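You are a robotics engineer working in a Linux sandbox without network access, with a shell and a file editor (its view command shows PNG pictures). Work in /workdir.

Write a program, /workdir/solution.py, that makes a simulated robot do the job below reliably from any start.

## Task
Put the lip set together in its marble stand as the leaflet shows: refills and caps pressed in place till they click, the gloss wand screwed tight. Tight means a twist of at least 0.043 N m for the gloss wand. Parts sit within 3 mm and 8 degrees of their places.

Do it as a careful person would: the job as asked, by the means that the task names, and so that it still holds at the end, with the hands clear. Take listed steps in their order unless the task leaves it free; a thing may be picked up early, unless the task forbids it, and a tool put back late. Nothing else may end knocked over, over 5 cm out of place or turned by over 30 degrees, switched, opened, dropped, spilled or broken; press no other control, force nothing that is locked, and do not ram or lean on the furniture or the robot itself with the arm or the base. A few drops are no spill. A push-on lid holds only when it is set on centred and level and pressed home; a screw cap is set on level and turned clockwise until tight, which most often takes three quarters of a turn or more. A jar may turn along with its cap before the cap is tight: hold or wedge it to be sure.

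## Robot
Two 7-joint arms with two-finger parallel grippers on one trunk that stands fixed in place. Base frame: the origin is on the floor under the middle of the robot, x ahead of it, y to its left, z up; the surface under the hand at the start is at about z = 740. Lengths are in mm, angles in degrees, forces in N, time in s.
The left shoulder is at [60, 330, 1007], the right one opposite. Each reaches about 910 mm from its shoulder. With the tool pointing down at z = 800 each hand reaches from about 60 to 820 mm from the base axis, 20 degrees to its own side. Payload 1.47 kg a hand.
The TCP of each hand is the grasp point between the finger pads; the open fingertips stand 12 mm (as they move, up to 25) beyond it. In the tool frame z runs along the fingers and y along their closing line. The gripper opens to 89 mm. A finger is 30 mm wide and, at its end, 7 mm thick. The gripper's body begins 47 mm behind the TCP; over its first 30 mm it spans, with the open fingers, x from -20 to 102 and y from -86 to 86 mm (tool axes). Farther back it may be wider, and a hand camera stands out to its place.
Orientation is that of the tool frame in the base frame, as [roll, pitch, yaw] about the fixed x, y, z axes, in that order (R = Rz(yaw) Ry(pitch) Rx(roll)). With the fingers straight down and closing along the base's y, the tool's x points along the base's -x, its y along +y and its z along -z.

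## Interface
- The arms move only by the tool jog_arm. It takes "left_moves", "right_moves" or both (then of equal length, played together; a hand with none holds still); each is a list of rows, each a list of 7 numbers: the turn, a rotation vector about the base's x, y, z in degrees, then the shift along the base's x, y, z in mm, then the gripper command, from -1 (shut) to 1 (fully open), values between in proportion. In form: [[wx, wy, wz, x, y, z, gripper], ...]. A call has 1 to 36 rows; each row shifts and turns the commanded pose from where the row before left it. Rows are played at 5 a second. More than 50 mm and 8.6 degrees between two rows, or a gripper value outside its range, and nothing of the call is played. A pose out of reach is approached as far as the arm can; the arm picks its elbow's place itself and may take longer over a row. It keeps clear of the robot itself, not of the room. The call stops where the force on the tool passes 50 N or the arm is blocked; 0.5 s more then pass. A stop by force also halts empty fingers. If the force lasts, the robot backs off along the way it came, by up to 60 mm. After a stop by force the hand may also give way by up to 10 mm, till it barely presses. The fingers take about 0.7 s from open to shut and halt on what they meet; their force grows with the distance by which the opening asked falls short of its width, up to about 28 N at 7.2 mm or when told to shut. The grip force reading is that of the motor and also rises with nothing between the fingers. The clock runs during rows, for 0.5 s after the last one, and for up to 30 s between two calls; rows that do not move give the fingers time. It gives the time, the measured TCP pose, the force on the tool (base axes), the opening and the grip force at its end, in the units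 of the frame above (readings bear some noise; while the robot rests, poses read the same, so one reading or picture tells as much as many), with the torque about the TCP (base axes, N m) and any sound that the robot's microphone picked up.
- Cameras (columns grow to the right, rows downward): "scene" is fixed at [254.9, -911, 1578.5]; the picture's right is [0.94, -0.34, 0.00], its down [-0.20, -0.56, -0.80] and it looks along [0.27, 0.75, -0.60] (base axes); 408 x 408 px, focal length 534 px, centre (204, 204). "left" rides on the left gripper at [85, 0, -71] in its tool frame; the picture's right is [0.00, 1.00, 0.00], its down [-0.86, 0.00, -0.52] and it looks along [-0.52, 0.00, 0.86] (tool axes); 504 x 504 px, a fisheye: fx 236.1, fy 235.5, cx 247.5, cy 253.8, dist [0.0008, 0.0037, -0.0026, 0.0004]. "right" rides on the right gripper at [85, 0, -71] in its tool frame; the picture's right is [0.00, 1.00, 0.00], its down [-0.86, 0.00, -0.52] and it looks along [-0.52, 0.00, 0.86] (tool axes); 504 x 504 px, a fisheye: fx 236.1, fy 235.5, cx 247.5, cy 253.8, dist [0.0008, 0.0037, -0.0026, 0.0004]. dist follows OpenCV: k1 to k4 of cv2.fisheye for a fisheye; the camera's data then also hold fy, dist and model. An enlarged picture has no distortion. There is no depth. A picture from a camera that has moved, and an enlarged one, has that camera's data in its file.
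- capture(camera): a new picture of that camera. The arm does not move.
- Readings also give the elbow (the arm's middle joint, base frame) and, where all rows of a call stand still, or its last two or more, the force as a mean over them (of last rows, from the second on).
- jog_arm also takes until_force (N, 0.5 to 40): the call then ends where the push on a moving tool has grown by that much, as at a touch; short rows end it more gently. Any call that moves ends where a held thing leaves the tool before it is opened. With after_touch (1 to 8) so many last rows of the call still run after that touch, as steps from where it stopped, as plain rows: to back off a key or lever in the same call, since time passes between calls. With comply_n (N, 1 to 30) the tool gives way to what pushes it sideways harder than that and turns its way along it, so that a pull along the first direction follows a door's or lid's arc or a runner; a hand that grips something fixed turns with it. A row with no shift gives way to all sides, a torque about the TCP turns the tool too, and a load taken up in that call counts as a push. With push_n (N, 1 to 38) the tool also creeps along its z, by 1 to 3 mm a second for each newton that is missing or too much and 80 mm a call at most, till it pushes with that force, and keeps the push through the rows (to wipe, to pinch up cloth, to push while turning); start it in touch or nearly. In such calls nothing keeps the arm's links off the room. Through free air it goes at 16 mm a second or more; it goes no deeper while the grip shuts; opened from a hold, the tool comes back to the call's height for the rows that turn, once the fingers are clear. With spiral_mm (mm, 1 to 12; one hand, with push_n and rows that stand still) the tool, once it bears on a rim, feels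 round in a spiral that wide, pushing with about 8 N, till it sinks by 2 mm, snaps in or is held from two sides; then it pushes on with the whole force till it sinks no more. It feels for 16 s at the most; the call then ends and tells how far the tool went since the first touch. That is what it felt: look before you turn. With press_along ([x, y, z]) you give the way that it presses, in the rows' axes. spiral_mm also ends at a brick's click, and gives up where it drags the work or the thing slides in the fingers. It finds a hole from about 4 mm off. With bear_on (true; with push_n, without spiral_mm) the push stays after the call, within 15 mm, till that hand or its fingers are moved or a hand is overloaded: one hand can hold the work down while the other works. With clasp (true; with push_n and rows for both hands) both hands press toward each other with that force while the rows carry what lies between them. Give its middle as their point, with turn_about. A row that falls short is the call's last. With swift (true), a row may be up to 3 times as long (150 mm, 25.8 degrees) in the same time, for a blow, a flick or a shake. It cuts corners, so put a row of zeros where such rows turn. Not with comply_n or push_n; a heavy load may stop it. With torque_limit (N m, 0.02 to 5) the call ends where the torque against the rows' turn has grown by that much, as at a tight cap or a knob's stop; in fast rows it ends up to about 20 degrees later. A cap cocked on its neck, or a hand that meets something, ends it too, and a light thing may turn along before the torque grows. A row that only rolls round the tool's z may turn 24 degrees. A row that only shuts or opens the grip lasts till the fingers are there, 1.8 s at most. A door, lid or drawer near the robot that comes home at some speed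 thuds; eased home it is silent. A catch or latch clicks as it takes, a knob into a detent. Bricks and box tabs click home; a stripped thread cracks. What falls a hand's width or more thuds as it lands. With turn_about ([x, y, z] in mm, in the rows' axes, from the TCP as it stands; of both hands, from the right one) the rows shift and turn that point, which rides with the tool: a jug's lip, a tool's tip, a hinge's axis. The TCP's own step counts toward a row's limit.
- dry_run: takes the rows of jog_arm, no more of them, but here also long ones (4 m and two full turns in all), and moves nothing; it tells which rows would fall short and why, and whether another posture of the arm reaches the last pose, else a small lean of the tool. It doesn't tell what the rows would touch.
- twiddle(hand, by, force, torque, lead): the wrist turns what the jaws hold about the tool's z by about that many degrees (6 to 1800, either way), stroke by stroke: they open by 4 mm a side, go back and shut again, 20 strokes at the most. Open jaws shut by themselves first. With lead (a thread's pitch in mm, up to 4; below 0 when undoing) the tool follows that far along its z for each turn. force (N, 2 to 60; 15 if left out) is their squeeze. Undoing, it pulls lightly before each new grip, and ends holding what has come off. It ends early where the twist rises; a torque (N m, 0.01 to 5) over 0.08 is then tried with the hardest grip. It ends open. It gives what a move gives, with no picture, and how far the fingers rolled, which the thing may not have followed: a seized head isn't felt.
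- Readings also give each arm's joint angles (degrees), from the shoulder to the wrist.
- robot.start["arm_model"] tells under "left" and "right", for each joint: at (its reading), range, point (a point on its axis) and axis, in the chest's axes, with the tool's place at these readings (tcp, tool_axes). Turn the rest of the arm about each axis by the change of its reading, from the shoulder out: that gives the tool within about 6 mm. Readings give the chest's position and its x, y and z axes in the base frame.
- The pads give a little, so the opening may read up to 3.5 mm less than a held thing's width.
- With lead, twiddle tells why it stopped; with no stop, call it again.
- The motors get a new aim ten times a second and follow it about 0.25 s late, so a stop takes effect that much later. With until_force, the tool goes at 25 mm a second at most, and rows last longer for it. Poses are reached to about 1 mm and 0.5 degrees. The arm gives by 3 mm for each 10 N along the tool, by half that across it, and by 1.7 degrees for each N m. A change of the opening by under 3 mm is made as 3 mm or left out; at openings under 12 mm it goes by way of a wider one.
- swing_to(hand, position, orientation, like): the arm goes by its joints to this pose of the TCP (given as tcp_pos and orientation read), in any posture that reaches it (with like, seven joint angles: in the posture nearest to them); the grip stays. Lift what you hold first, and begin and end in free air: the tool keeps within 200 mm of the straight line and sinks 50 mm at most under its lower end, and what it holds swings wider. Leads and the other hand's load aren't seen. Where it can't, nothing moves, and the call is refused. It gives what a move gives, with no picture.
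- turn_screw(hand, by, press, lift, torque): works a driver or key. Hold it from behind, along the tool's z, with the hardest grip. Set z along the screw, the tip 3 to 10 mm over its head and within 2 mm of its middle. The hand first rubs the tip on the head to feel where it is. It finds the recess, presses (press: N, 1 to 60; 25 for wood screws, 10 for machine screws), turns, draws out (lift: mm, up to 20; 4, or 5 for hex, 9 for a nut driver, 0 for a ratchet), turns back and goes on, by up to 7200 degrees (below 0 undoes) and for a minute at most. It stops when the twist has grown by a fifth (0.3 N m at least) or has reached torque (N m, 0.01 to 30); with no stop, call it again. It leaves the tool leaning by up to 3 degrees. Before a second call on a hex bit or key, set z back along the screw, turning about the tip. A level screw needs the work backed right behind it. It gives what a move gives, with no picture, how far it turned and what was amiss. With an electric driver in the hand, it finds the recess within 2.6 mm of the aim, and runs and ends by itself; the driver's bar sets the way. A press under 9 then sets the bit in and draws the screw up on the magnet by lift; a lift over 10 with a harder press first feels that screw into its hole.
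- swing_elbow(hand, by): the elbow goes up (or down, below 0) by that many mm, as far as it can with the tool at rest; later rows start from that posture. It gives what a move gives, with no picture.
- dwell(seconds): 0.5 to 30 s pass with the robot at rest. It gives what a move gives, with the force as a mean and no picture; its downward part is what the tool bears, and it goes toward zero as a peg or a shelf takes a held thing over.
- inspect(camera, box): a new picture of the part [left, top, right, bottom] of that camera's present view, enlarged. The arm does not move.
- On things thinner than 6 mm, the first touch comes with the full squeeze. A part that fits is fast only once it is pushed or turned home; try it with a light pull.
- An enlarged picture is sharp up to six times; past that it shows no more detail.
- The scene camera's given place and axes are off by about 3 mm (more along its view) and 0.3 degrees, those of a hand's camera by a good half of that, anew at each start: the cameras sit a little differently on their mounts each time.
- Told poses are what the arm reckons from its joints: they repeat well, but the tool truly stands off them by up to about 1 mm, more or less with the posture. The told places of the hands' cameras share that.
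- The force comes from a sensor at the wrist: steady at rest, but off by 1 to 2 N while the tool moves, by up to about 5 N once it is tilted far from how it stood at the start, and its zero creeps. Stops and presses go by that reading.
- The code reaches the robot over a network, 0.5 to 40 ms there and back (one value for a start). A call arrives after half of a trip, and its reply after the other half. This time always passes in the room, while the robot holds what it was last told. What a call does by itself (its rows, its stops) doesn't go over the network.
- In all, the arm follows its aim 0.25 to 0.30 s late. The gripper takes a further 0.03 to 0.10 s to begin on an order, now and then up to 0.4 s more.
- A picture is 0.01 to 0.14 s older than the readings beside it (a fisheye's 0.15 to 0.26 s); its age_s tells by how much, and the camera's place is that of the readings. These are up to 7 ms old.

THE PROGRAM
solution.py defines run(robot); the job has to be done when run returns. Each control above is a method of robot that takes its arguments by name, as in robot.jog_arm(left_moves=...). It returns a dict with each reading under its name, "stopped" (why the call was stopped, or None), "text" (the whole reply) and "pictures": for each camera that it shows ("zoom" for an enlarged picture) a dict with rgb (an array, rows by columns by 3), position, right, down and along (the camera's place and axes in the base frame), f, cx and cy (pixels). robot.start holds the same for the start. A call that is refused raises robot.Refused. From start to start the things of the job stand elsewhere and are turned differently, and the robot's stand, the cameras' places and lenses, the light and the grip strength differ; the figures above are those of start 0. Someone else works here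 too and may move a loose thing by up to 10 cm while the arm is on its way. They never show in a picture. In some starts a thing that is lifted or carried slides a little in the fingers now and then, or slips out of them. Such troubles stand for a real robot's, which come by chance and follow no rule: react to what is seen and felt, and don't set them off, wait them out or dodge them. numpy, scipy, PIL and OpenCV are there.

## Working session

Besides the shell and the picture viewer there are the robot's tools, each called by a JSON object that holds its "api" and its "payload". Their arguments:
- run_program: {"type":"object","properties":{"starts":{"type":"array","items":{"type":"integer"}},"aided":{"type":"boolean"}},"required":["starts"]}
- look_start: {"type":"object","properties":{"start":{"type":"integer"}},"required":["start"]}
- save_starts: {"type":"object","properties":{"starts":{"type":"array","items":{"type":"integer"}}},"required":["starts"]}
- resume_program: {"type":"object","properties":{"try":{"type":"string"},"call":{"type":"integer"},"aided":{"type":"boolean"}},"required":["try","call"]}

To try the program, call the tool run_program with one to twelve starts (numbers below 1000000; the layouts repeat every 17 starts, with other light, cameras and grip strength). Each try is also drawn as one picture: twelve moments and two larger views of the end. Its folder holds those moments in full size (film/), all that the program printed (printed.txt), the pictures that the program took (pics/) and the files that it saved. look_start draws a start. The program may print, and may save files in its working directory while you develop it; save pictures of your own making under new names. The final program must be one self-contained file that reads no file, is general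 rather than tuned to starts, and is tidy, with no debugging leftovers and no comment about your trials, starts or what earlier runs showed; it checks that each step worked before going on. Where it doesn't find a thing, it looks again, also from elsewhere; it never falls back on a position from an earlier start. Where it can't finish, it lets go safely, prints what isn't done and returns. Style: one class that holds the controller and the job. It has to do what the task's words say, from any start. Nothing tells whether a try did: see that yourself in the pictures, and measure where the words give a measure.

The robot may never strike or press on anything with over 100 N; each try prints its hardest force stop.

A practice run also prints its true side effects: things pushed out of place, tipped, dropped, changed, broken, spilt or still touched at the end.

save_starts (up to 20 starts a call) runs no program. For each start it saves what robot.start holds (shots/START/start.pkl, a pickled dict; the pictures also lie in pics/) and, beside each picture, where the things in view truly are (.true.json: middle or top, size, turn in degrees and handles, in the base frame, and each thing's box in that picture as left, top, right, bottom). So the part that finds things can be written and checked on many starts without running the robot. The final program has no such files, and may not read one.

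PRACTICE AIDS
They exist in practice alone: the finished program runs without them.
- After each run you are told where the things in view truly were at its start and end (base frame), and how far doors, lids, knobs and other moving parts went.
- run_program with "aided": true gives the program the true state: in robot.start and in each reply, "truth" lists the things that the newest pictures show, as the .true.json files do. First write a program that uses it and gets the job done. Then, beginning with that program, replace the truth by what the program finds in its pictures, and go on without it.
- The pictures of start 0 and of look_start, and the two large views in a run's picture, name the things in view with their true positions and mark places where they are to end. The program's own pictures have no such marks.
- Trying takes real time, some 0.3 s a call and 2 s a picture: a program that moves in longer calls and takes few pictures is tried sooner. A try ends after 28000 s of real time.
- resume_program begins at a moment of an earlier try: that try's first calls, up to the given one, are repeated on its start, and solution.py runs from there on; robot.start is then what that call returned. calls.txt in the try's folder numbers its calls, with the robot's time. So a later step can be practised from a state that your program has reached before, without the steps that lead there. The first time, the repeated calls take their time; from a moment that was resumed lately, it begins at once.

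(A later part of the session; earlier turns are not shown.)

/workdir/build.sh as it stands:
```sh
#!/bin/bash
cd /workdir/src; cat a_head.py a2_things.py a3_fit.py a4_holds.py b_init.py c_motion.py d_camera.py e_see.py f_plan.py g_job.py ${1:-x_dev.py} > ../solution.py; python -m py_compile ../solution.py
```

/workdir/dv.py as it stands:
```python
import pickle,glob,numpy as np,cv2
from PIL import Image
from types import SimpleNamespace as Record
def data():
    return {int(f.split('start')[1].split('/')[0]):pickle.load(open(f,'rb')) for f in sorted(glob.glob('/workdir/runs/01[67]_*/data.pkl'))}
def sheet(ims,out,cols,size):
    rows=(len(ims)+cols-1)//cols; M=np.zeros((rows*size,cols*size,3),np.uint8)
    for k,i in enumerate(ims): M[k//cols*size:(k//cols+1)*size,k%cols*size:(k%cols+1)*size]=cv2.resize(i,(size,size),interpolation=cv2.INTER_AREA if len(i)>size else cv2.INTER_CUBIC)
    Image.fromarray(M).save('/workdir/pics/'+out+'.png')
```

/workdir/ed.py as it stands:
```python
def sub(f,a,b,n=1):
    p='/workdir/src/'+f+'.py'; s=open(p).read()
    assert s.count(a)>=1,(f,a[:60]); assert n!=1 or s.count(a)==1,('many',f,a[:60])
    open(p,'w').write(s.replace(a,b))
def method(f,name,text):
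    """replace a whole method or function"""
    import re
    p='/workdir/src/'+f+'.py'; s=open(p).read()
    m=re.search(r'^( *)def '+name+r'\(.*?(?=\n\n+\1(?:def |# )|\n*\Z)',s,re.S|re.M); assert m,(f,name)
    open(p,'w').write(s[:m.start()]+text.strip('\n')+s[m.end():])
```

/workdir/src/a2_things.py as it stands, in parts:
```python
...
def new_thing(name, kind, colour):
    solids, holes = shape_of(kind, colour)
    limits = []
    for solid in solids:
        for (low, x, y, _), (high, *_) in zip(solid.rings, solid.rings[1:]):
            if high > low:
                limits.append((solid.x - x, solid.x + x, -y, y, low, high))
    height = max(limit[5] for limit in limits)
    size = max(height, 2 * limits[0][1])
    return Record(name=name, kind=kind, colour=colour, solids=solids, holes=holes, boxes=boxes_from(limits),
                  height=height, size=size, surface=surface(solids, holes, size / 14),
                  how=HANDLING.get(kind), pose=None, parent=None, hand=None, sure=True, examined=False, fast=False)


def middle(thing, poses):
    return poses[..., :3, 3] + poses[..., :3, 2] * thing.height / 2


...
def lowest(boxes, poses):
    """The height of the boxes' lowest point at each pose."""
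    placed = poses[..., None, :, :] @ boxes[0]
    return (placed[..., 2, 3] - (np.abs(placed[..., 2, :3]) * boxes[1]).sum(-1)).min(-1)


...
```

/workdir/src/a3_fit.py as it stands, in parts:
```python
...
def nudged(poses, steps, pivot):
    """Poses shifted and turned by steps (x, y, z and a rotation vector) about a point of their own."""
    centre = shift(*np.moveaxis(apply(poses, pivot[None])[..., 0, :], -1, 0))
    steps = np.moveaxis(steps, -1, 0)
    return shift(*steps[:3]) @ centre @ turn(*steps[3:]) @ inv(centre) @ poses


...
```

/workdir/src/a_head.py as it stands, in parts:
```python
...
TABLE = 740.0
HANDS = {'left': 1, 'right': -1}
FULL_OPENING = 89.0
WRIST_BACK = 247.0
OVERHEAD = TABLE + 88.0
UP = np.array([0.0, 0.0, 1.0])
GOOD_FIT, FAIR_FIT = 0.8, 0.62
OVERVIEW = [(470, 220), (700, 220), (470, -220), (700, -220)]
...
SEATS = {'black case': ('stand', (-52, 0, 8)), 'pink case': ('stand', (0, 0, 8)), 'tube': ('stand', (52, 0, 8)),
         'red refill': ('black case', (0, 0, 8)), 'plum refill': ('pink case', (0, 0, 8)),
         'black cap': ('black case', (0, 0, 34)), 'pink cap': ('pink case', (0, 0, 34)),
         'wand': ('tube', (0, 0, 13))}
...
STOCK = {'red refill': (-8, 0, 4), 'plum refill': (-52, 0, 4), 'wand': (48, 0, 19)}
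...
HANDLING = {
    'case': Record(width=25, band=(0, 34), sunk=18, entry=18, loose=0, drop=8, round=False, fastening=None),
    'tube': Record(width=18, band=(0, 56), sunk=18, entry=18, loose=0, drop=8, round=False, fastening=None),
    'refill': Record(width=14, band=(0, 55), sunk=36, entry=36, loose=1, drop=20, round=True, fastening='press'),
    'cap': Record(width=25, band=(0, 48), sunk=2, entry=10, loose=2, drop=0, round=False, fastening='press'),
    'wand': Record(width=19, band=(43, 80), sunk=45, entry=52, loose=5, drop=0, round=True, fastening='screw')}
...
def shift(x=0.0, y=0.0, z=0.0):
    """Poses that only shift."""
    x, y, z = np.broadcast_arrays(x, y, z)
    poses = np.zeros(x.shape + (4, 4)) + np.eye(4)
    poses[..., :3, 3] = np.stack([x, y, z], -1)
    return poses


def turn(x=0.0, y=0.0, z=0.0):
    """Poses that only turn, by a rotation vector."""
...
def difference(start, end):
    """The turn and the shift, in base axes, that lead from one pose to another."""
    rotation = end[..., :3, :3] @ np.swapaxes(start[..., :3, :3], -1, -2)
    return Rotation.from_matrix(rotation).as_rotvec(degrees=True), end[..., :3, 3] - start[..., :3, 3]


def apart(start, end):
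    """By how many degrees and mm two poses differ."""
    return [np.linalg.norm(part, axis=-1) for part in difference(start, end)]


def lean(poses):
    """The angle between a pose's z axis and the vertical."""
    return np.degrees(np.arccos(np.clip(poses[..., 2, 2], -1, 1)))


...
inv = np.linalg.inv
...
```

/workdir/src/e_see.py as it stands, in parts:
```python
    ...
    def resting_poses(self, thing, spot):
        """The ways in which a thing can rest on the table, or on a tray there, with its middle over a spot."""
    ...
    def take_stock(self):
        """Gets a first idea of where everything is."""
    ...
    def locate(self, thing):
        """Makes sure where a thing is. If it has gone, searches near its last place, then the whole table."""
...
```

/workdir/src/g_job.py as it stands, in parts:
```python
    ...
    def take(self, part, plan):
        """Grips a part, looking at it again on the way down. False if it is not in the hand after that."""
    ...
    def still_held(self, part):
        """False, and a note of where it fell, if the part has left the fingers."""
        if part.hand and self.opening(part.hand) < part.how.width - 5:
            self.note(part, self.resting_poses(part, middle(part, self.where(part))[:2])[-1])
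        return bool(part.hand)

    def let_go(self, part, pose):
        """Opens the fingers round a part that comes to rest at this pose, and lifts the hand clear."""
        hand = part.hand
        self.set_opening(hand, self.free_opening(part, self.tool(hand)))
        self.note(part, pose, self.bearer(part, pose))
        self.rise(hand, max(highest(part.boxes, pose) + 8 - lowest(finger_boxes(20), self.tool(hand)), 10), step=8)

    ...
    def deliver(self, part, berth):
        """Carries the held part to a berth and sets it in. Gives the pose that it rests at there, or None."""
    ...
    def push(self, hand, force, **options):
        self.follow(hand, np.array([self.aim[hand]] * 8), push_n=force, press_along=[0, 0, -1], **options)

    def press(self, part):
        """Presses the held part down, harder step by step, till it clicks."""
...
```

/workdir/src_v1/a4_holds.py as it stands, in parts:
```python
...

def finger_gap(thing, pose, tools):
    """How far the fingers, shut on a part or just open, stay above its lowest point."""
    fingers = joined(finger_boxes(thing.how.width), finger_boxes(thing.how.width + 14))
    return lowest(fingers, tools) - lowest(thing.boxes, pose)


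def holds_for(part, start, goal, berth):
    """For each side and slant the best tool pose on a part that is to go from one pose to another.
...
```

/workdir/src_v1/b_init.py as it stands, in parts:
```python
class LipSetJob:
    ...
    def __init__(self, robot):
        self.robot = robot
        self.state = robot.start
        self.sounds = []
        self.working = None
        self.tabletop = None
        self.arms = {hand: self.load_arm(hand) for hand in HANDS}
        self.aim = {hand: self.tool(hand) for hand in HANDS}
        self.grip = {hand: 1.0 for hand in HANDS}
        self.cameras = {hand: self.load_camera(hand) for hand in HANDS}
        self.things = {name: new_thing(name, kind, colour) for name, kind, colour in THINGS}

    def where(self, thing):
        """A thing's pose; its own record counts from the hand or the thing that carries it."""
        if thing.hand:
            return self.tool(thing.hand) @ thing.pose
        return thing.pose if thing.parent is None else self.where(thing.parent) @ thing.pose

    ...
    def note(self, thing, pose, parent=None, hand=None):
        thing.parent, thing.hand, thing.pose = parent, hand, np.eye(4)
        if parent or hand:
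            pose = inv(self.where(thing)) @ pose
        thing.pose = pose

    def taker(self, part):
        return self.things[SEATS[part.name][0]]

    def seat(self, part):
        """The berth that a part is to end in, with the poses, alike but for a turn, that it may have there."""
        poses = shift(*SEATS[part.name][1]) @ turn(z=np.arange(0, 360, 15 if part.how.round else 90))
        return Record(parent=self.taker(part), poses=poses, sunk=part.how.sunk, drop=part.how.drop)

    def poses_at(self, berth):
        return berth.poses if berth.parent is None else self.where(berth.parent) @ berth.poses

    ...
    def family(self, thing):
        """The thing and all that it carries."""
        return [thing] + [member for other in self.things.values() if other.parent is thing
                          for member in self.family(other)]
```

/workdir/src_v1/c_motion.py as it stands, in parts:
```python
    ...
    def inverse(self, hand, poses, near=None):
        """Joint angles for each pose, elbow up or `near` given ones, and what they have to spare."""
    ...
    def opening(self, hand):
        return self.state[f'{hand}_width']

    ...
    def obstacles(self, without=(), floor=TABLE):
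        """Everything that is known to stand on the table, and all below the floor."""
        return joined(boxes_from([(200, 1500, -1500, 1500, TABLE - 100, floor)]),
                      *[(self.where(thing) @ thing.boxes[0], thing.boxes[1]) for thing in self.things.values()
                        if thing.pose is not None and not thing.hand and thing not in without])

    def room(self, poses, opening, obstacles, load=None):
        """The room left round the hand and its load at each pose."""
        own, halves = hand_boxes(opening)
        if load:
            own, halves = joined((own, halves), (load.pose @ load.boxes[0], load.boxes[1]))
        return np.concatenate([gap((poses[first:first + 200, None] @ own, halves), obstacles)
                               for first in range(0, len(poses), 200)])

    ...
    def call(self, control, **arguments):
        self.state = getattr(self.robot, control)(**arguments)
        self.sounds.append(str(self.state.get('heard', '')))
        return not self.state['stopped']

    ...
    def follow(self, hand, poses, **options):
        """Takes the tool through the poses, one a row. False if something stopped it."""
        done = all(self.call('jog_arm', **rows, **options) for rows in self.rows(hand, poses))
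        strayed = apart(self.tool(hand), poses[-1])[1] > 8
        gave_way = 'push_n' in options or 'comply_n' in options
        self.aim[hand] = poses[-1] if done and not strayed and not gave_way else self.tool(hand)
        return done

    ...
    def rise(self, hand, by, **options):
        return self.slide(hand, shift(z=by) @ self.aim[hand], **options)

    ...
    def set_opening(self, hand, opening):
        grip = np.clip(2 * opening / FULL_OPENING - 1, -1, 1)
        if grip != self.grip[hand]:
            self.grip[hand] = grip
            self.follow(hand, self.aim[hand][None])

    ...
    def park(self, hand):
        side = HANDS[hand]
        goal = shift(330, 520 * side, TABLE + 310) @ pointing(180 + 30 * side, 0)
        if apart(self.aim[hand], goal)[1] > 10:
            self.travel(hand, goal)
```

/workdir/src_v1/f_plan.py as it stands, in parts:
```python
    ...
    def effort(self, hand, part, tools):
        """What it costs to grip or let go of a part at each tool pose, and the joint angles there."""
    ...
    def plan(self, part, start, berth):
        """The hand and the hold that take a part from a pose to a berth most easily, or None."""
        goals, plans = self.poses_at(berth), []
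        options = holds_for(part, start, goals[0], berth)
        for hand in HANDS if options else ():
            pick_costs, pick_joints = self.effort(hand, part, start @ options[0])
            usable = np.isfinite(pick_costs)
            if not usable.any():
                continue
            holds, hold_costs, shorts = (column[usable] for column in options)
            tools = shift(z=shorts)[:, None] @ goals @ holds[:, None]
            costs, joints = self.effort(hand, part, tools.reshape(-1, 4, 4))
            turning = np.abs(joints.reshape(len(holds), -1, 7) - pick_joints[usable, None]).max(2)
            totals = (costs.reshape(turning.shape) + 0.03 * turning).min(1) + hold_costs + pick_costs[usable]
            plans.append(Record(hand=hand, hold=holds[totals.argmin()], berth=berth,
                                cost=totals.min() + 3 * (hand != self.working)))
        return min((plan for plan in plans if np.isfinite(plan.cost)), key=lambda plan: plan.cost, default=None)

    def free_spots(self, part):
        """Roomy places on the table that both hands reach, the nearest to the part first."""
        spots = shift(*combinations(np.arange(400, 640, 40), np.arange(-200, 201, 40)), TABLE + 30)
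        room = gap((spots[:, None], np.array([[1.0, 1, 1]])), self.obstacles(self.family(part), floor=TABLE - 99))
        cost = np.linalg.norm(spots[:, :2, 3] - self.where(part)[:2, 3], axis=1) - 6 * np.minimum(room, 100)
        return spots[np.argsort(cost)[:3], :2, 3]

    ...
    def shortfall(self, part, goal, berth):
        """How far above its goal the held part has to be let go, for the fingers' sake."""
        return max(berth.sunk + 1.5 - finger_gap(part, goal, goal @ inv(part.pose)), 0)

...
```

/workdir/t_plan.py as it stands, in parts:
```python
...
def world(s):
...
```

```bash
cd /workdir && cat src/g_job.py src/x_dev.py src/z_run.py src/x_screw.py ed.py brief.py seg.sh sh.py t_rec.py t_plan.py
```

```text
    # Handling

    def hover(self, hand, tool, level):
        """The tool pose raised till the whole hand is above a level."""
        return self.lifted(hand, tool, max(level - lowest(hand_boxes(20), tool), 0))

    def free_opening(self, part, tool):
        """How wide the fingers can stand round a part."""
        obstacles = self.obstacles(without=self.family(part))
        return next((part.how.width + extra for extra in (20, 14)
                     if self.room(tool[None], part.how.width + extra, obstacles)[0] > 1), part.how.width + 8)

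    def take(self, part, plan):
        """Grips a part, looking at it again on the way down. False if it is not in the hand after that."""
        hand = plan.hand
        if not self.travel(hand, self.hover(hand, self.where(part) @ plan.hold, OVERHEAD + 28)):
            return False
        self.set_opening(hand, self.free_opening(part, self.where(part) @ plan.hold))
        if not self.refit(hand, part):
            return False
        top = highest(part.boxes, self.where(part)) + 4
        near = self.hover(hand, self.where(part) @ plan.hold, top)
        if self.slide(hand, near, 5, until_force=6) and self.refit(hand, part):
            tool = self.where(part) @ plan.hold
            if (self.settle(hand, shift(z=near[2, 3] - tool[2, 3]) @ tool)
                    and self.rise(hand, tool[2, 3] - near[2, 3], step=3, until_force=5)):
                pose = self.where(part)
                self.set_opening(hand, 0)
                if abs(self.opening(hand) - part.how.width + 1) < 3.5:
                    self.note(part, pose, hand=hand)
                    part.pose = squared(part, part.pose)
                    return True
                self.set_opening(hand, self.free_opening(part, tool))
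        self.slide(hand, near)
        return False

    def still_held(self, part):
        """False, and a note of where it fell, if the part has left the fingers."""
        if part.hand and self.opening(part.hand) < part.how.width - 5:
            self.note(part, self.resting_poses(part, middle(part, self.where(part))[:2])[-1])
        return bool(part.hand)

    def let_go(self, part, pose):
        """Opens the fingers round a part that comes to rest at this pose, and lifts the hand clear."""
        hand = part.hand
        self.set_opening(hand, self.free_opening(part, self.tool(hand)))
        self.note(part, pose, self.bearer(part, pose))
        self.rise(hand, max(highest(part.boxes, pose) + 8 - lowest(finger_boxes(20), self.tool(hand)), 10), step=8)

    def lookout(self, part, goal, berth):
        """The tool pose near a berth from which the camera sees most of it past the held part."""
        hand, how = part.hand, part.how
        around = self.family(self.base_of(berth.parent)) if berth.parent else []
        level = max([TABLE] + [highest(thing.boxes, self.where(thing)) for thing in around]) + 14
        tool = self.lifted(hand, goal @ inv(part.pose), level - lowest(part.boxes, goal))
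        if berth.parent is None:
            return tool
        steps, rim = np.arange(-100, 101, 20), np.array([-1, 0, 1]) * (how.width / 2 + 4)
        offsets = np.array(combinations(steps, steps, (0, 25)))
        tools = shift(*offsets) @ tool
        points = apply(goal, np.transpose(combinations(rim, rim, how.entry - np.array([0, 10, 20]))))
        screens = self.obstacles(without=around[:1] + self.family(berth.parent), floor=TABLE - 99)
        poses, halves = joined(finger_boxes(how.width), (part.pose @ part.boxes[0], part.boxes[1]))
        costs = 0.3 * np.linalg.norm(offsets, axis=0)
        for number, eye in enumerate(tools @ self.cameras[hand].mount):
            sights, boxes = points - eye[:3, 3], joined(screens, (tools[number] @ poses, halves))
            hidden = ray_lengths(eye[:3, 3], unit(sights), boxes).min(0) < np.linalg.norm(sights, axis=1)
            aside = (unit(sights) @ eye[:3, 2] < 0.65) | (unit(sights) @ tool[:3, 0] < -0.75)
            costs[number] += 100 * np.mean(hidden | aside) + 100 * max(unit(sights)[:, 2].mean() ** 2 - 0.8, 0)
        costs += 500 * (self.room(tools, how.width, self.obstacles(), part) < 12)
        costs += 200 * (self.inverse(hand, tools)[1] < 0)
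        return tools[costs.argmin()]

    def follow_up(self, hand, thing):
        """Finds a thing that has been moved, without moving the hand."""
        before = thing.pose
        for pose in self.guesses(thing, [self.picture(hand)])[:2]:
            thing.pose = pose
            if self.recognise(thing, [self.close_up(hand, thing, 15)]):
                return True
        thing.pose = before
        return False

    def deliver(self, part, berth):
        """Carries the held part to a berth and sets it in. Gives the pose that it rests at there, or None."""
        hand = part.hand
        for _ in range(5):
            choice = self.easiest_goal(part, berth)
            if choice is None:
                break
            arrived = self.carry(hand, self.lookout(part, self.poses_at(berth)[choice], berth))
            if not self.still_held(part):
                break
            if not arrived:
                continue
            self.refit(hand, part)
            if berth.parent and not self.refit(hand, berth.parent):
                if self.follow_up(hand, self.base_of(berth.parent)):
                    continue
                break
            goal = self.poses_at(berth)[choice]
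            if self.insert(part, goal, berth):
                return goal
            if not self.still_held(part):
                break
        return None

    def insert(self, part, goal, berth):
        """Lowers the held part onto its goal, feeling for the way in if it meets a rim."""
        hand, how = part.hand, part.how
        tool, short = goal @ inv(part.pose), self.shortfall(part, goal, berth)
        entry, rest = (how.entry, max(short, how.loose)) if berth.parent else (0, short)
        above = shift(z=self.aim[hand][2, 3] - tool[2, 3]) @ tool
        if not (self.slide(hand, above, 10) and self.slide(hand, shift(z=entry + 8) @ tool, 4, until_force=5)
                and self.settle(hand, shift(z=entry + 4) @ tool)):
            return False
        self.rise(hand, (short or -1.5) - entry - 4, step=1.5, until_force=5, comply_n=2)
        for way in ({'comply_n': 2}, {'spiral_mm': 3}, None):
            if not self.still_held(part):
                return False
            if self.tool(hand)[2, 3] - tool[2, 3] < rest + 3.5:
                return True
            if way and berth.parent:
                self.push(hand, 8, **way)
        return False

    def push(self, hand, force, **options):
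        self.follow(hand, np.array([self.aim[hand]] * 8), push_n=force, press_along=[0, 0, -1], **options)

    def press(self, part):
        """Presses the held part down, harder step by step, till it clicks."""
        hand = part.hand
        limit = self.tool(hand)[2, 3] - part.how.loose - 4
        for force in (10, 14, 17, 20, 23, 26):
            if self.clicked() or self.tool(hand)[2, 3] < limit:
                break
            self.push(hand, force, comply_n=2)
        return self.clicked()

    def clicked(self):
        return any('snap' in sound or 'click' in sound for sound in self.sounds)

    def screw(self, part):
        """Turns the held wand clockwise till it is tight."""
        hand = part.hand
        if lean(self.tool(hand)) < 176:
            return False
        self.call('twiddle', hand=hand, by=900, force=15, torque=0.06, lead=2)
        self.aim[hand] = self.tool(hand)
        self.grip[hand] = 2 * self.opening(hand) / FULL_OPENING - 1
        return 'torque' in str(self.state['stopped'])

    def fasten(self, part, goal):
        if part.how.fastening is None:
            return True
        if self.shortfall(part, goal, self.seat(part)) > 0.5:
            return False
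        return self.press(part) if part.how.fastening == 'press' else self.screw(part)

    # The job

    def install(self, part):
        """Does one step of the leaflet, and takes it up again from whatever state a mishap leaves."""
        for _ in range(12):
            if not self.locate(part):
                return False
            start, seated = self.where(part), part.parent is self.taker(part)
            part.fast = seated and (part.fast or part.how.fastening is None)
            if part.fast:
                return True
            origin = Record(parent=part.parent, poses=part.pose[None], sunk=part.how.sunk * seated, drop=0)
            plan = self.plan(part, start, origin if seated else self.seat(part)) or self.plan_detour(part)
            self.sounds.clear()
            if plan is None or not self.take(part, plan):
                continue
            goal = self.where(part) if seated else self.deliver(part, plan.berth)
            if goal is not None and plan.berth.parent:
                part.fast = self.fasten(part, goal)
            if goal is None and part.hand:
                goal = self.deliver(part, origin)
            if part.hand:
                self.let_go(part, self.where(part) if goal is None else goal)
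        return False

    def run(self):
        self.take_stock()
        steps = list(SEATS)
        for thing in self.things.values():
            if thing.kind != 'leaflet' and thing.name not in STOCK:
                self.locate(thing)
        if self.things['stand'].examined:
            while steps and self.install(self.things[steps[0]]):
                steps.pop(0)
        for hand in HANDS:
            self.park(hand)
        if steps:
            print('Not done:', ', '.join(steps))


import time, pickle, traceback
from PIL import Image
np.set_printoptions(precision=1,suppress=True,linewidth=200)
LOG=open('log.txt','w'); DEPTH=[0]; SPY=[None]; FITS=[]
def log(*a): print('%5.0f %4d'%(SPY[0].t,SPY[0].n),'  '*DEPTH[0]+' '.join(str(x) for x in a),file=LOG,flush=True)
class Spy:
    def __init__(s,r): s.r=r; s.start=r.start; s.Refused=r.Refused; s.t=0; s.n=0; s.now=[]; s.known={}; s.last=r.start; s.pics=0; s.wait=0
    def __getattr__(s,k):
        def f(**a):
            s.n+=1; t0=time.time()
            try: rep=getattr(s.r,k)(**a)
            except s.r.Refused as e: log('REFUSED',k,str(e)[:150]); raise
            s.wait+=time.time()-t0
            if k in('capture','inspect'): s.now=rep.get('truth') or []; s.pics+=1
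            elif k=='dry_run':
                bad=[(x,str(v)[:150]) for x,v in rep.items() if 'short' in x and v]
                if bad: log('DRY',bad)
            else:
                s.t=rep.get('t',s.t); s.last=rep
                h=a.get('hand') or ('left' if 'left_moves' in a else 'right')
                opts={x:v for x,v in a.items() if x in('push_n','spiral_mm','torque_limit','comply_n')}
                extra={x:v for x,v in rep.items() if not x.startswith(('left','right','chest')) and x not in('t','text','truth','pictures','taken') and not x.startswith('stopped')}
                if rep.get('stopped') or extra or opts: log('>',k,opts or '',rep[h+'_tcp_pos'],'F',rep[h+'_force'],'T',rep[h+'_wrist_torque'],'w',rep[h+'_width'],str(rep['stopped'] or '').split('): ')[-1][:60],extra or '')
            return rep
        return f
def versus(j,th):
    if th.pose is None: return 'nowhere'
    P=j.where(th); c=middle(th,P); T=[t for t in SPY[0].now if th.kind in t['name'] and not(th.kind=='refill' and 'holder' in t['name'])]
    s='%s lean %.1f in %s'%(c,lean(P),th.hand or (th.parent and th.parent.name))
    if not T: return s
    t=min(T,key=lambda t:np.linalg.norm(t['centre']-c)); return s+' err %s tilt %s'%(c-t['centre'],t['tilt'])
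def overlay(th,pose,views,name):
    ims=[]
    for v in views:
        im=v.rgb.copy(); p,_=visible_edges(th,pose,v)
        for u in project(v,apply(pose,p)): cv2.circle(im,tuple(int(np.clip(round(a*16),-9999,99999)) for a in u),11,(0,255,0),-1,cv2.LINE_AA,4)
        ims.append(im)
    Image.fromarray(np.hstack(ims)).save(name,quality=88)
_fit=fit
def fit(thing,views,*a):
    r=_fit(thing,views,*a); FITS.append((r,views)); return r
def wrap(name,quiet=False):
    f=getattr(LipSetJob,name)
    def g(j,*a,**k):
        th=next((x for x in a if isinstance(x,Record) and hasattr(x,'kind')),None); label=name+' '+(th.name if th else '')+' '+' '.join(x for x in a if isinstance(x,str))
        if not quiet: log(label,'{')
        if name in('refit','recognise'): FITS.clear(); before=j.where(th); snap={n:(t.pose,t.parent and t.parent.name,t.hand,t.fast,t.sure,t.examined) for n,t in j.things.items()}
        DEPTH[0]+=not quiet; t0=time.process_time()
        try: r=f(j,*a,**k)
        finally: DEPTH[0]-=not quiet
        out=r if isinstance(r,(bool,np.bool_)) or r is None else ''
        if name in('refit','recognise'):
            best,views=max(FITS,key=lambda x:x[0].quality); tag='%04d_%s'%(SPY[0].n,th.name.replace(' ','_'))
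            overlay(th,best.pose,views,'fit_%s.jpg'%tag)
            pickle.dump(dict(op=name,name=th.name,snap=snap,state={k:v for k,v in j.state.items() if k.startswith(('left','right'))},tabletop=j.tabletop>0,truth=SPY[0].now,views=[{k:v for k,v in vars(v).items() if k in('pose','focal','centre','fisheye','tool','opening','number','wood')} for v in views]),open('fit_%s.pkl'%tag,'wb'))
            out='%s [%s] moved %s -> %s'%(r,' '.join('%.2f/%.2f/%.1f'%(x.support,x.colour,x.gold) for x,_ in FITS),middle(th,j.where(th))-middle(th,before),versus(j,th)); FITS.clear()
        if name.startswith('plan') and r: 
            T=j.where(th)@r.hold; out='%s cost %.0f pick tilt %.0f hold %s lean %.0f cpu %.1f'%(r.hand,r.cost,180-lean(T),r.hold[:3,3],180-lean(r.hold),time.process_time()-t0)
        if name=='insert' and th.hand: out='%s off goal (tool axes) %s base %s'%(r,((j.where(th)[:3,3]-a[1][:3,3])@j.tool(th.hand)[:3,:3]),j.where(th)[:3,3]-a[1][:3,3])
        if name=='lookout': out='offset %s tilt %.0f cam %s cpu %.1f'%((r@th.pose)[:3,3]-a[1][:3,3],180-lean(r),'up' if r[2,0]>0 else 'down',time.process_time()-t0)
        if name=='guesses': out=[middle(th,p).round() for p in r]
        if name=='calibrate': c=j.cameras[a[0]]; out=c.mount[:3,3]
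        if name in('travel','carry','go_and_face','settle','still_held') and r: return r
        log('}' if not quiet else '',label,out); return r
    setattr(LipSetJob,name,g)
for n in 'install locate take deliver insert fasten plan_detour follow_up'.split(): wrap(n)
for n in 'calibrate guesses recognise refit plan travel carry go_and_face settle still_held let_go lookout'.split(): wrap(n,True)
_dev=LipSetJob.develop
def develop(j,hand,pic): view=_dev(j,hand,pic); view.number=SPY[0].n; view.wood=j.cameras[hand].wood; return view
LipSetJob.develop=develop
def run(robot):
    SPY[0]=Spy(robot); t0=time.time()
    try: LipSetJob(SPY[0]).run()
    except Exception: log(traceback.format_exc()); print(traceback.format_exc()[-300:])
    log('END real %.0f wait %.0f cpu %.0f pics %d'%(time.time()-t0,SPY[0].wait,time.process_time(),SPY[0].pics))


def run(robot):
    LipSetJob(robot).run()


def run(robot):
    j=LipSetJob.__new__(LipSetJob); j.robot=robot; j.state=robot.start; j.sounds=[]; h='right'
    j.aim={h:j.tool(h)}; j.grip={h:0.0}
    np.set_printoptions(precision=2,suppress=True)
    axis=j.tool(h)[:3,3]
    def about(a): return shift(*axis)@turn(z=a)@shift(*-axis)
    def show(t): print(t,'%.1f'%j.state[h+'_orientation'][2],j.state[h+'_wrist_torque'][2],j.state.get('heard',''),end=' | ')
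    j.set_opening(h,0); j.call('dwell',seconds=1); show('shut')
    for step,n in ((2.,8),(-2.,8),(-4.,22)):
      print()
      for k in range(n):
        j.follow(h,about(step)[None]@j.aim[h]); a=j.state.get('heard',''); j.call('dwell',seconds=1); show(a)
def sub(f,a,b,n=1):
    p='/workdir/src/'+f+'.py'; s=open(p).read()
    assert s.count(a)>=1,(f,a[:60]); assert n!=1 or s.count(a)==1,('many',f,a[:60])
    open(p,'w').write(s.replace(a,b))
def method(f,name,text):
    """replace a whole method or function"""
    import re
    p='/workdir/src/'+f+'.py'; s=open(p).read()
    m=re.search(r'^( *)def '+name+r'\(.*?(?=\n\n+\1(?:def |# )|\n*\Z)',s,re.S|re.M); assert m,(f,name)
    open(p,'w').write(s[:m.start()]+text.strip('\n')+s[m.end():])
import sys,re,glob
# compact digest of a run's logs: only what is out of the ordinary
for d in sorted(glob.glob('/workdir/runs/%s_start*'%sys.argv[1]),key=lambda x:int(x.split('start')[1])):
    L=open(d+'/log.txt').read().splitlines(); out=[]; cur=None
    for l in L:
        n=l.split()[1] if len(l.split())>1 else ''
        m=re.search(r' install (.*?)  \{',l)
        if m: out.append('\n  '+m.group(1)+':'); continue
        if re.search(r'\bplan ',l): m=re.search(r'(left|right) cost (\d+) pick tilt (\d+).*lean (\d+)',l); out.append('P%s%s/%s/%s'%(m.group(1)[0],*m.groups()[1:]) if m else 'noplan') if 'detour' not in l and len(l)-len(l[11:].lstrip())<=14 else 0
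        elif '} plan_detour' in l: out.append('DETOUR' if 'cost' in l else 'NO-DETOUR')
        elif re.search(r'(refit|recognise) .* False',l): out.append('%s!@%s'%(' '.join(l.split()[2:5]).replace(' False','').replace(' left','').replace(' right',''),n))
        elif 'spiral_mm' in l: out.append('spiral')
        elif '} insert' in l: m=re.search(r'(True|False) off goal \(tool axes\) (\[.*?\])',l); out.append('ins%s%s'%('' if 'True' in l else '!@'+n,re.sub(r'\s+',' ',m.group(2)) if m else ''))
        elif 'left the tool' in l: out.append('SLIP@'+n)
        elif re.search(r'\} (take|fasten|locate|install|follow_up).* False',l): out.append('%s!@%s'%(l.split()[3],n))
        elif re.search(r'(travel|carry|go_and_face|settle) .*(False|None)',l): out.append('%s!@%s'%(l.split()[2],n))
        elif 'REFUSED' in l or 'DRY' in l or 'Error' in l: out.append(l.strip()[:90])
        elif "'heard'" in l: out.append(re.search(r"'heard': '(.*?)'",l).group(1)+('/'+re.search(r"'push_n': (\d+)",l).group(1) if 'push_n' in l else ''))
        elif 'END' in l: out.append('\n  '+l.strip())
    print(d.split('/')[-1],' '.join(out)[:int(sys.argv[2]) if len(sys.argv)>2 else 2500])
#!/bin/bash
# seg.sh run from to
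awk -v a=$2 -v b=$3 '$2>=a && $2<=b' /workdir/runs/$1/log.txt | grep -v '{$' | sed 's/  */ /g; s/the commanded pose is now.*//' | cut -c1-${4:-200}
import sys,glob,numpy as np
from PIL import Image,ImageDraw
# usage: sh.py run:call[,call..] ...   tiles the overlays of those fits
tiles=[]
for a in sys.argv[1:]:
    run,calls=a.split(':')
    for c in calls.split(','):
        fs=sorted(glob.glob(f'/workdir/runs/{run}/fit_{int(c):04d}_*.jpg'))
        if not fs:
            from rp import numbered
            fs=[numbered('/workdir/runs/'+run)[int(c)]]
        for f in fs:
            im=Image.open(f).convert('RGB'); n=round(im.width/im.height)
            for i in range(n):
                t=im.crop((i*im.height,0,(i+1)*im.height,im.height)).resize((380,380),Image.LANCZOS); ImageDraw.Draw(t).text((3,3),run+' '+c,fill=(0,0,255)); tiles.append(t)
W=min(4,len(tiles)); H=-(-len(tiles)//W); S=Image.new('RGB',(380*W,380*H))
for i,t in enumerate(tiles): S.paste(t,(380*(i%W),380*(i//W)))
S.save('/workdir/pics/m1.png')
from rp import *
_f=fit
def fit2(*a):
    r=_f(*a); print('%.2f/%.2f/%.1f'%(r.support,r.colour,r.gold),end=' '); return r
best_fit.__globals__['fit']=fit2
for f in sys.argv[1:]:
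    j,th,V,d=load_fit(glob.glob('runs/%s/fit_%04d_*%s.pkl'%(f.split(':')[0],int(f.split(':')[1]),(f.split(':')+[''])[2]))[0])
    if d['op']=='refit': j.close_up=lambda *a:V[0]; r=j.refit(th.hand or 'left',th)
    else: r=j.recognise(th,V)
    P=j.where(th); print(r,middle(th,P),'%.1f'%lean(P),th.parent and th.parent.name,[(t['centre'],t['tilt']) for t in d['truth'] if th.kind in t['name'] and 'holder' not in t['name']])
from off import *
import json
def world(s):
    j=LipSetJob(Record(start=pickle.load(open(f'/workdir/shots/{s}/start.pkl','rb'))))
    T={}
    for f in glob.glob(f'/workdir/shots/{s}/pics/*.true.json'):
        d=json.load(open(f)); d=d if isinstance(d,list) else d.get('things',d)
        for t in d: T[(t['name'],tuple(t['centre']))]=t
    for t in T.values():
        k=kind_of(t); c=[a for a in j.things.values() if a.kind==k and a.pose is None]
        if c and k not in('refill','wand'): c[0].pose=true_pose(t,c[0])
    H=j.things['holder']
    if H.pose is not None:
        for n in STOCK: j.note(j.things[n],H.pose@shift(*STOCK[n]),H)
    return j
if __name__=='__main__':
  for s in map(int,sys.argv[1:]):
    j=world(s); line=[]; t0=time.time()
    for n in SEATS:
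        p=j.things[n]
        if p.pose is None or j.things['stand'].pose is None: line.append(n+' unseen'); p.pose=None if j.things['stand'].pose is None else j.note(p,j.poses_at(j.seat(p))[0],j.taker(p)) or p.pose; continue
        r=j.plan(p,j.where(p),j.seat(p))
        line.append('%s %s'%(n[:1]+p.kind[:3],'%s%.0f/%.0f/%.0f'%(r.hand[0],r.cost,180-lean(j.where(p)@r.hold),180-lean(r.hold)) if r else 'NONE' if not j.plan_detour(p) else 'DETOUR'))
        j.note(p,j.poses_at(j.seat(p))[0],j.taker(p))
    print(s,'%.0fs'%(time.time()-t0),' | '.join(line),flush=True)
```

```bash
cd /workdir && ./build.sh z_run.py && cat off.py | head -30 && ls shots/10/pics && cat > t_10.py <<'E'
from t_plan import *
np.set_printoptions(precision=2,suppress=True)
j=world(10)
for n,t in j.things.items():
    if t.pose is not None: P=j.where(t); print(n,middle(t,P),P[:3,2],P[:3,0])
for n in list(SEATS)[:6]:
    p=j.things[n]; j.note(p,j.poses_at(j.seat(p))[0],j.taker(p))
p=j.things['pink cap']; start=j.where(p)
for yaw in (0,-15,15,-30,30):
    s=nudged(start,np.array([0,0,0,0,0,yaw]),UP*p.height/2)
    o=holds_for(p,s,s,Record(sunk=0,drop=0))
    for h in HANDS:
        T=s@o[0]; c,_=j.effort(h,p,T); jo,sp=j.inverse(h,T)
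        print(yaw,h,[(round(180-lean(t)),round(float(x)),round(float(r)),bool(np.isfinite(cc))) for t,x,r,cc in zip(T,sp,j.room(T,33,j.obstacles([p])),c) if x>0])
E
python t_10.py
```

```text
from dv import *
import time,sys
PARTS='a_head a2_things a3_fit a4_holds b_init c_motion d_camera e_see f_plan g_job'.split()
exec(''.join(open(f'/workdir/src/{f}.py').read() for f in PARTS))
np.set_printoptions(precision=2,suppress=True,linewidth=170)
def kind_of(t): return [k for k in('leaflet','stand','holder','refill','wand','tube','cap','case') if k in t['name']][0]
def true_pose(t,th):
    c=t['centre']
    if th.kind=='leaflet': return shift(c[0],c[1],TABLE)@turn(z=t['yaw'])@shift(y=-96)@turn(x=-36)
    if t['tilt']>45: return shift(c[0],c[1],740+th.boxes[1][:,0].max())@turn(z=t['yaw'])@turn(y=-90)@shift(z=-th.height/2)
    return shift(c[0],c[1],t['foot_top_z'][0])@turn(z=t['yaw'])
def job(d=None):
    j=LipSetJob(Record(start=pickle.load(open('/workdir/shots/7/start.pkl','rb'))))
    if d:
        for t,v,_ in d['log']:
            if t=='start':
                v=Record(**v); c=j.cameras[v.hand]; c.mount=inv(v.tool)@v.pose
                x, y = combinations(np.arange(380, 640, 10), np.arange(60, 400, 10) * HANDS[v.hand])
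                c.wood = np.median(sample(v.rgb, project(v, np.c_[x, y, 0 * x + TABLE])[None])[0], 0)
    return j
def dev(j,v):
    v=Record(**v); o=v.opening; j.develop(v.hand,v); v.opening=o; return v
def views(j,d,tag): return [dev(j,v) for t,v,_ in d['log'] if t==tag]
def mid(th,T): return apply(T,np.array([[0,0,th.height/2]]))[0]
def draw(v,th,T,im=None,col=(0,255,0),sc=1):
    im=cv2.resize(v.rgb,None,fx=sc,fy=sc,interpolation=cv2.INTER_CUBIC) if im is None else im
    p,_=visible_edges(th,T,v)
    for u in (project(v,apply(T,p))+.5)*sc-.5: cv2.circle(im,tuple(int(round(a*16)) for a in u),12,col,-1,cv2.LINE_AA,4)
    return im
FING=pose_from((0,0,0),[[0,1,0],[0,0,1],[1,0,0]])
000_left.json
000_left.png
000_left.true.json
000_right.json
000_right.png
000_right.true.json
000_scene.json
000_scene.png
000_scene.true.json
stand [776. 270. 753.] [0. 0. 1.] [0.57 0.82 0.  ]
holder [694. -92. 771.] [0. 0. 1.] [-0.07 -1.    0.  ]
red refill [694.56 -84.02 777.75] [0. 0. 1.] [-0.07 -1.    0.  ]
plum refill [697.63 -40.13 777.75] [0. 0. 1.] [-0.07 -1.    0.  ]
wand [ 690.65 -139.88  799.5 ] [0. 0. 1.] [-0.07 -1.    0.  ]
tube [507.  184.  772.5] [0. 0. 1.] [-0.44 -0.9   0.  ]
black cap [597.  336.  752.5] [-0.88  0.47  0.  ] [ 0. -0.  1.]
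black case [867. 394. 762.] [0. 0. 1.] [-0.59 -0.81  0.  ]
pink cap [771.   56.  752.5] [0.16 0.99 0.  ] [-0. -0.  1.]
pink case [588. 167. 762.] [0. 0. 1.] [ 0.87 -0.5   0.  ]
0 left []
0 right []
-15 left []
-15 right [(75, 29, -56, False), (60, 22, -16, False), (45, 19, 3, True), (30, 0, 5, True), (45, 19, -12, False), (60, 22, -28, False), (75, 29, -65, False)]
15 left [(45, 7, -22, False), (60, 5, -28, False), (60, 5, -27, False), (45, 7, -4, False)]
15 right []
-30 left []
-30 right [(75, 15, -30, False), (60, 32, -2, False), (45, 35, 3, True), (30, 17, 5, True), (30, 18, 5, True), (45, 35, -12, False), (60, 32, -28, False), (75, 31, -65, False)]
30 left [(30, 28, 5, True), (45, 41, -13, False), (60, 43, -28, False), (75, 42, -65, False), (75, 29, -31, False), (60, 43, -27, False), (45, 41, 3, True), (30, 26, 5, True)]
30 right []
```

View /workdir/shots/10/pics/000_scene.png

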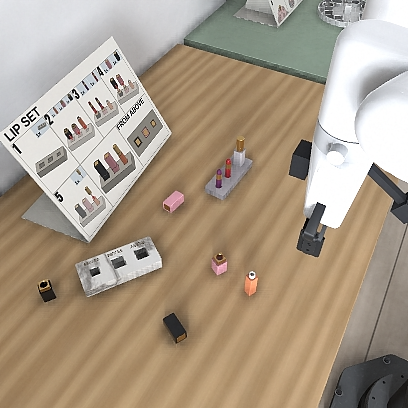

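```bash
cd /workdir && grep -h twiddle runs/021*/log.txt | cut -c1-330 && cat > e1.py <<'E'
from ed import *
sub('a_head',"OVERHEAD = TABLE + 88.0\n","OVERHEAD = TABLE + 88.0\nTHREAD_PITCH = 3.0\n")
sub('a2_things',"""how=HANDLING.get(kind), pose=None, parent=None, hand=None, sure=True, examined=False, fast=False)""",
"""how=HANDLING.get(kind), pose=None, parent=None, hand=None,
                  sure=True, examined=False, clicked=False, fast=False)""")
sub('b_init',"        self.sounds = []\n","        self.tried = []\n")
sub('c_motion',"""        self.sounds.append(str(self.state.get('heard', '')))
""","""        heard = str(self.state.get('heard', ''))
        for part in filter(None, map(self.load, HANDS)):
            part.clicked |= 'snap' in heard or 'click' in heard
""")
sub('f_plan',"""            pick_costs, pick_joints = self.effort(hand, part, start @ options[0])
""","""            pick_costs, pick_joints = self.effort(hand, part, start @ options[0])
            for tool in self.tried:
                pick_costs += 12 * (np.maximum(*apart(start @ options[0], tool)) < 10)
""")
method('f_plan','plan_detour','''
    def plan_detour(self, part, start):
        """A plan that sets a part down on the table where it is easier to take on, or None."""
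        if not self.plan(part, start, berth_at(start)):
            return None
        attitudes = [turn(z=heading) @ turn(y=90) @ turn(z=roll)
                     for heading in (180, 0, 90, 270, 135, 225, 45, 315) for roll in (0, 90, 180, 270)]
        if part.kind != 'wand':
            attitudes = [turn(z=heading) for heading in (0, 30, 60, 90, 180, 270)] + attitudes
        for spot in self.free_spots(part):
            for attitude in attitudes:
                if attitude[2, :3] @ start[2, :3] < -0.1:
                    continue
                pose = attitude @ shift(z=-part.height / 2)
                pose = shift(*spot, TABLE - lowest(part.boxes, pose)) @ pose
                plan = self.plan(part, start, berth_at(pose))
                if plan and self.plan(part, pose, self.seat(part)):
                    return plan
        return None

    def plan_fetch(self, part):
        """A plan that brings a part to its seat or nearer to that, or None.

        Where no square grip reaches it, the fingers come askew and turn it as they shut.
        """
        pose = self.where(part)
        for skew in (0, 15, -15, 25, -25):
            start = nudged(pose, np.array([0, 0, 0, 0, 0, skew]), UP * part.height / 2)
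            plan = self.plan(part, start, self.seat(part)) or self.plan_detour(part, start)
            if plan:
                plan.hold = inv(pose) @ start @ plan.hold
                return plan
        return None
''')
sub('a4_holds',"def finger_gap(","""def berth_at(pose, parent=None, sunk=0):
    \"\"\"A single place for a part, on the table or counted from the thing that carries it.\"\"\"
    return Record(parent=parent, poses=pose[None], sunk=sunk, drop=0)


def finger_gap(""")
method('g_job','free_opening','''
    def free_opening(self, part, tool):
        """How wide the fingers can stand round a part."""
        obstacles = self.obstacles(without=self.family(part))
        width = part.how.width + 0.7 * part.height * abs(self.where(part)[:3, 2] @ tool[:3, 1])
        roomy = (extra for extra in (20, 14) if self.room(tool[None], width + extra, obstacles)[0] > 1)
        return width + next(roomy, 8)
''')
sub('g_job',"""self.resting_poses(part, middle(part, self.where(part))[:2])[-1])
""","""self.resting_poses(part, middle(part, self.where(part))[:2])[-1])
            part.sure = False
""")
s=open('src/g_job.py').read()
s=s[:s.index('    def press(self')]+'''    def press(self, part):
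        """Presses the held part down, harder step by step, till it clicks."""
        hand = part.hand
        limit = self.tool(hand)[2, 3] - part.how.loose - 4
        for force in (10, 14, 17, 20, 23, 26):
            if part.clicked or self.tool(hand)[2, 3] < limit:
                break
            self.push(hand, force, comply_n=2)
        return part.clicked

    def screw(self, part):
        """Turns the held wand clockwise till it is tight."""
        hand = part.hand
        if lean(self.tool(hand)) < 176 or np.hypot(*part.pose[:2, 3]) > 2.5:
            return self.screw_aslant(part)
        self.call('twiddle', hand=hand, by=900, force=15, torque=0.07, lead=THREAD_PITCH)
        self.aim[hand] = self.tool(hand)
        self.grip[hand] = 2 * self.opening(hand) / FULL_OPENING - 1
        return 'torque' in str(self.state['stopped'])

    def screw_aslant(self, part):
        """Screws the wand in with a hand that is not in line with it and swings round it, stroke by stroke."""
        hand, start, axis = part.hand, self.aim[part.hand], shift(*self.where(part)[:3, 3])

        def swing_round(target, pace, lead=0.0, **options):
            angle = target - difference(start, self.aim[hand])[0][2]
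            angles = np.linspace(0, angle, int(abs(angle) / pace) + 2)[1:]
            screwing = axis @ shift(z=lead * angles / 360) @ turn(z=angles) @ inv(axis)
            return self.follow(hand, screwing @ self.aim[hand], **options)

        def twist():
            self.call('dwell', seconds=1)
            lever = (self.tool(hand) - axis)[:3, 3] / 1000
            return self.state[f'{hand}_wrist_torque'][2] + np.cross(lever, self.state[f'{hand}_force'])[2]

        swings = np.arange(-50, 51, 5)
        costs = self.effort(hand, part, axis @ turn(z=swings) @ inv(axis) @ start)[0]
        barred = swings[np.isinf(costs) | (np.abs(swings) == 50)]
        first, last = barred[barred > 0].min() - 5, barred[barred < 0].max() + 5
        pace, limit = 3, 0.05
        for _ in range(4 + 720 // max(first - last, 20)):
            stopped = not swing_round(last, pace, THREAD_PITCH, torque_limit=limit)
            held = twist()
            self.set_opening(hand, part.how.width + 8)
            if stopped and pace == 1 and held - twist() > 0.07:
                return True
            pace, limit = (1, 0.09) if stopped else (3, 0.05)
            if not swing_round(first, 8):
                break
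            self.set_opening(hand, 0)
        return False

    def fasten(self, part, goal):
        if part.how.fastening is None:
            return True
        if self.shortfall(part, goal, self.seat(part)) > 0.5:
            return False
        return self.press(part) if part.how.fastening == 'press' else self.screw(part)

    def put_down(self, part):
        """Lowers the held part till it touches something, and lets it go there."""
        self.rise(part.hand, TABLE - lowest(part.boxes, self.where(part)), step=4, until_force=4)
        self.let_go(part, self.where(part))

    # The job

    def advance(self, part):
        """Brings a part into its seat and fastens it, or does as much of that as one grip allows."""
        seated = part.how.fastening and part.parent is self.taker(part)
        origin = berth_at(part.pose, part.parent, part.how.sunk if seated else 0)
        plan = self.plan(part, self.where(part), origin) if seated else self.plan_fetch(part)
        if plan is None:
            return
        self.tried.append(self.where(part) @ plan.hold)
        if not self.take(part, plan):
            return
        goal = self.poses_at(origin)[0] if seated else self.deliver(part, plan.berth)
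        if goal is not None and plan.berth.parent:
            part.fast = self.fasten(part, goal)
        if goal is None and part.hand:
            goal = self.deliver(part, origin)
        if goal is not None:
            self.let_go(part, goal)

    def install(self, part):
        """Does one step of the leaflet, and takes it up again from whatever state a mishap leaves."""
        taker, depth = self.taker(part), SEATS[part.name][1][2]
        for attempt in range(12):
            if not self.locate(part):
                return False
            home = part.parent is taker and part.pose[2, 3] < depth + 2.5
            part.fast = home and (part.fast or part.clicked or part.how.fastening is None)
            if part.fast:
                return True
            if attempt and part.parent is not taker and not (self.install if taker.how else self.locate)(taker):
                return False
            try:
                self.advance(part)
            except self.robot.Refused as refusal:
                print(f'A move with the {part.name} was refused: {refusal}')
            if self.still_held(part):
                self.put_down(part)
        return False

    def run(self):
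        self.take_stock()
        for thing in self.things.values():
            if thing.kind != 'leaflet' and thing.name not in STOCK:
                self.locate(thing)
        steps = [self.things[name] for name in SEATS]
        if self.things['stand'].examined:
            # The caps get a second look at the end: they show that all below them has stayed in place.
            all(self.install(part) for part in steps + [part for part in steps if part.kind == 'cap'])
        for hand in HANDS:
            self.park(hand)
        missing = [part.name for part in steps if not part.fast]
        if missing:
            print('Not done:', ', '.join(missing))
'''
open('src/g_job.py','w').write(s)
sub('x_dev',"fasten plan_detour follow_up","fasten plan_detour follow_up put_down screw_aslant")
sub('x_dev',"if rep.get('stopped') or extra or opts:","if rep.get('stopped') or extra or opts or (k=='dwell' and a['seconds']==1):")
sub('x_dev',"'w',rep[h+'_width'],","'w',rep[h+'_width'],'g',rep[h+'_finger_force'],")
sub('x_dev',"h=a.get('hand') or ('left' if 'left_moves' in a else 'right')","h=s.h=a.get('hand') or ('left' if 'left_moves' in a else 'right' if 'right_moves' in a else getattr(s,'h','left'))")
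E
python e1.py && ./build.sh && python t_plan.py 10 2>&1 | tail -3
```

```text
  738  479     > twiddle  [592.4, 63.8, 847.8] F [0.4, -0.1, -0.5] T [0.01, 0.06, -0.01] w 28.4 the twist at the wrist rose to the torque asked for {'fingers rolled': 544.0, 'strokes': 5}
  873  595     > twiddle  [428.8, 86.0, 848.0] F [-0.4, -0.3, -0.3] T [0.05, -0.05, 0.0] w 28.9 the twist at the wrist rose to the torque asked for {'fingers rolled': 510.0, 'strokes': 5}
  819  560     > twiddle  [607.5, 94.8, 848.6] F [0.3, 0.0, -0.5] T [-0.02, 0.04, -0.02] w 28.5 the twist at the wrist rose to the torque asked for {'fingers rolled': 524.0, 'strokes': 5}
  741  487     > twiddle  [525.7, -8.1, 847.6] F [0.7, -0.3, -0.2] T [0.03, 0.08, -0.01] w 28.8 the twist at the wrist rose to the torque asked for {'fingers rolled': 514.0, 'strokes': 5}
    line.append('%s %s'%(n[:1]+p.kind[:3],'%s%.0f/%.0f/%.0f'%(r.hand[0],r.cost,180-lean(j.where(p)@r.hold),180-lean(r.hold)) if r else 'NONE' if not j.plan_detour(p) else 'DETOUR'))
                                                                                                                                                     ~~~~~~~~~~~~~^^^
TypeError: LipSetJob.plan_detour() missing 1 required positional argument: 'start'
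```

```bash
cd /workdir && sed -i "s/'NONE' if not j.plan_detour(p) else 'DETOUR'/'NONE' if not j.plan_fetch(p) else 'DETOUR'/" t_plan.py && python t_plan.py 10 2>&1 | tail -3; python - <<'E'
from ed import *
sub('g_job',"""            if not self.locate(part):
                return False
            home = part.parent is taker and part.pose[2, 3] < depth + 2.5
            part.fast = home and (part.fast or part.clicked or part.how.fastening is None)
            if part.fast:
                return True
""","""            found = self.locate(part)
            home = found and part.parent is taker and part.pose[2, 3] < depth + 2.5
            part.fast = home and (part.fast or part.clicked or part.how.fastening is None)
            if part.fast or not found:
                return found
""")
E
./build.sh
```

```text
10 6s bcas l59/75/75 | pcas l33/15/15 | ttub l16/15/15 | rref l28/30/30 | pref l24/15/15 | bcap l23/15/75 | pcap DETOUR | wwan l15/30/30
```

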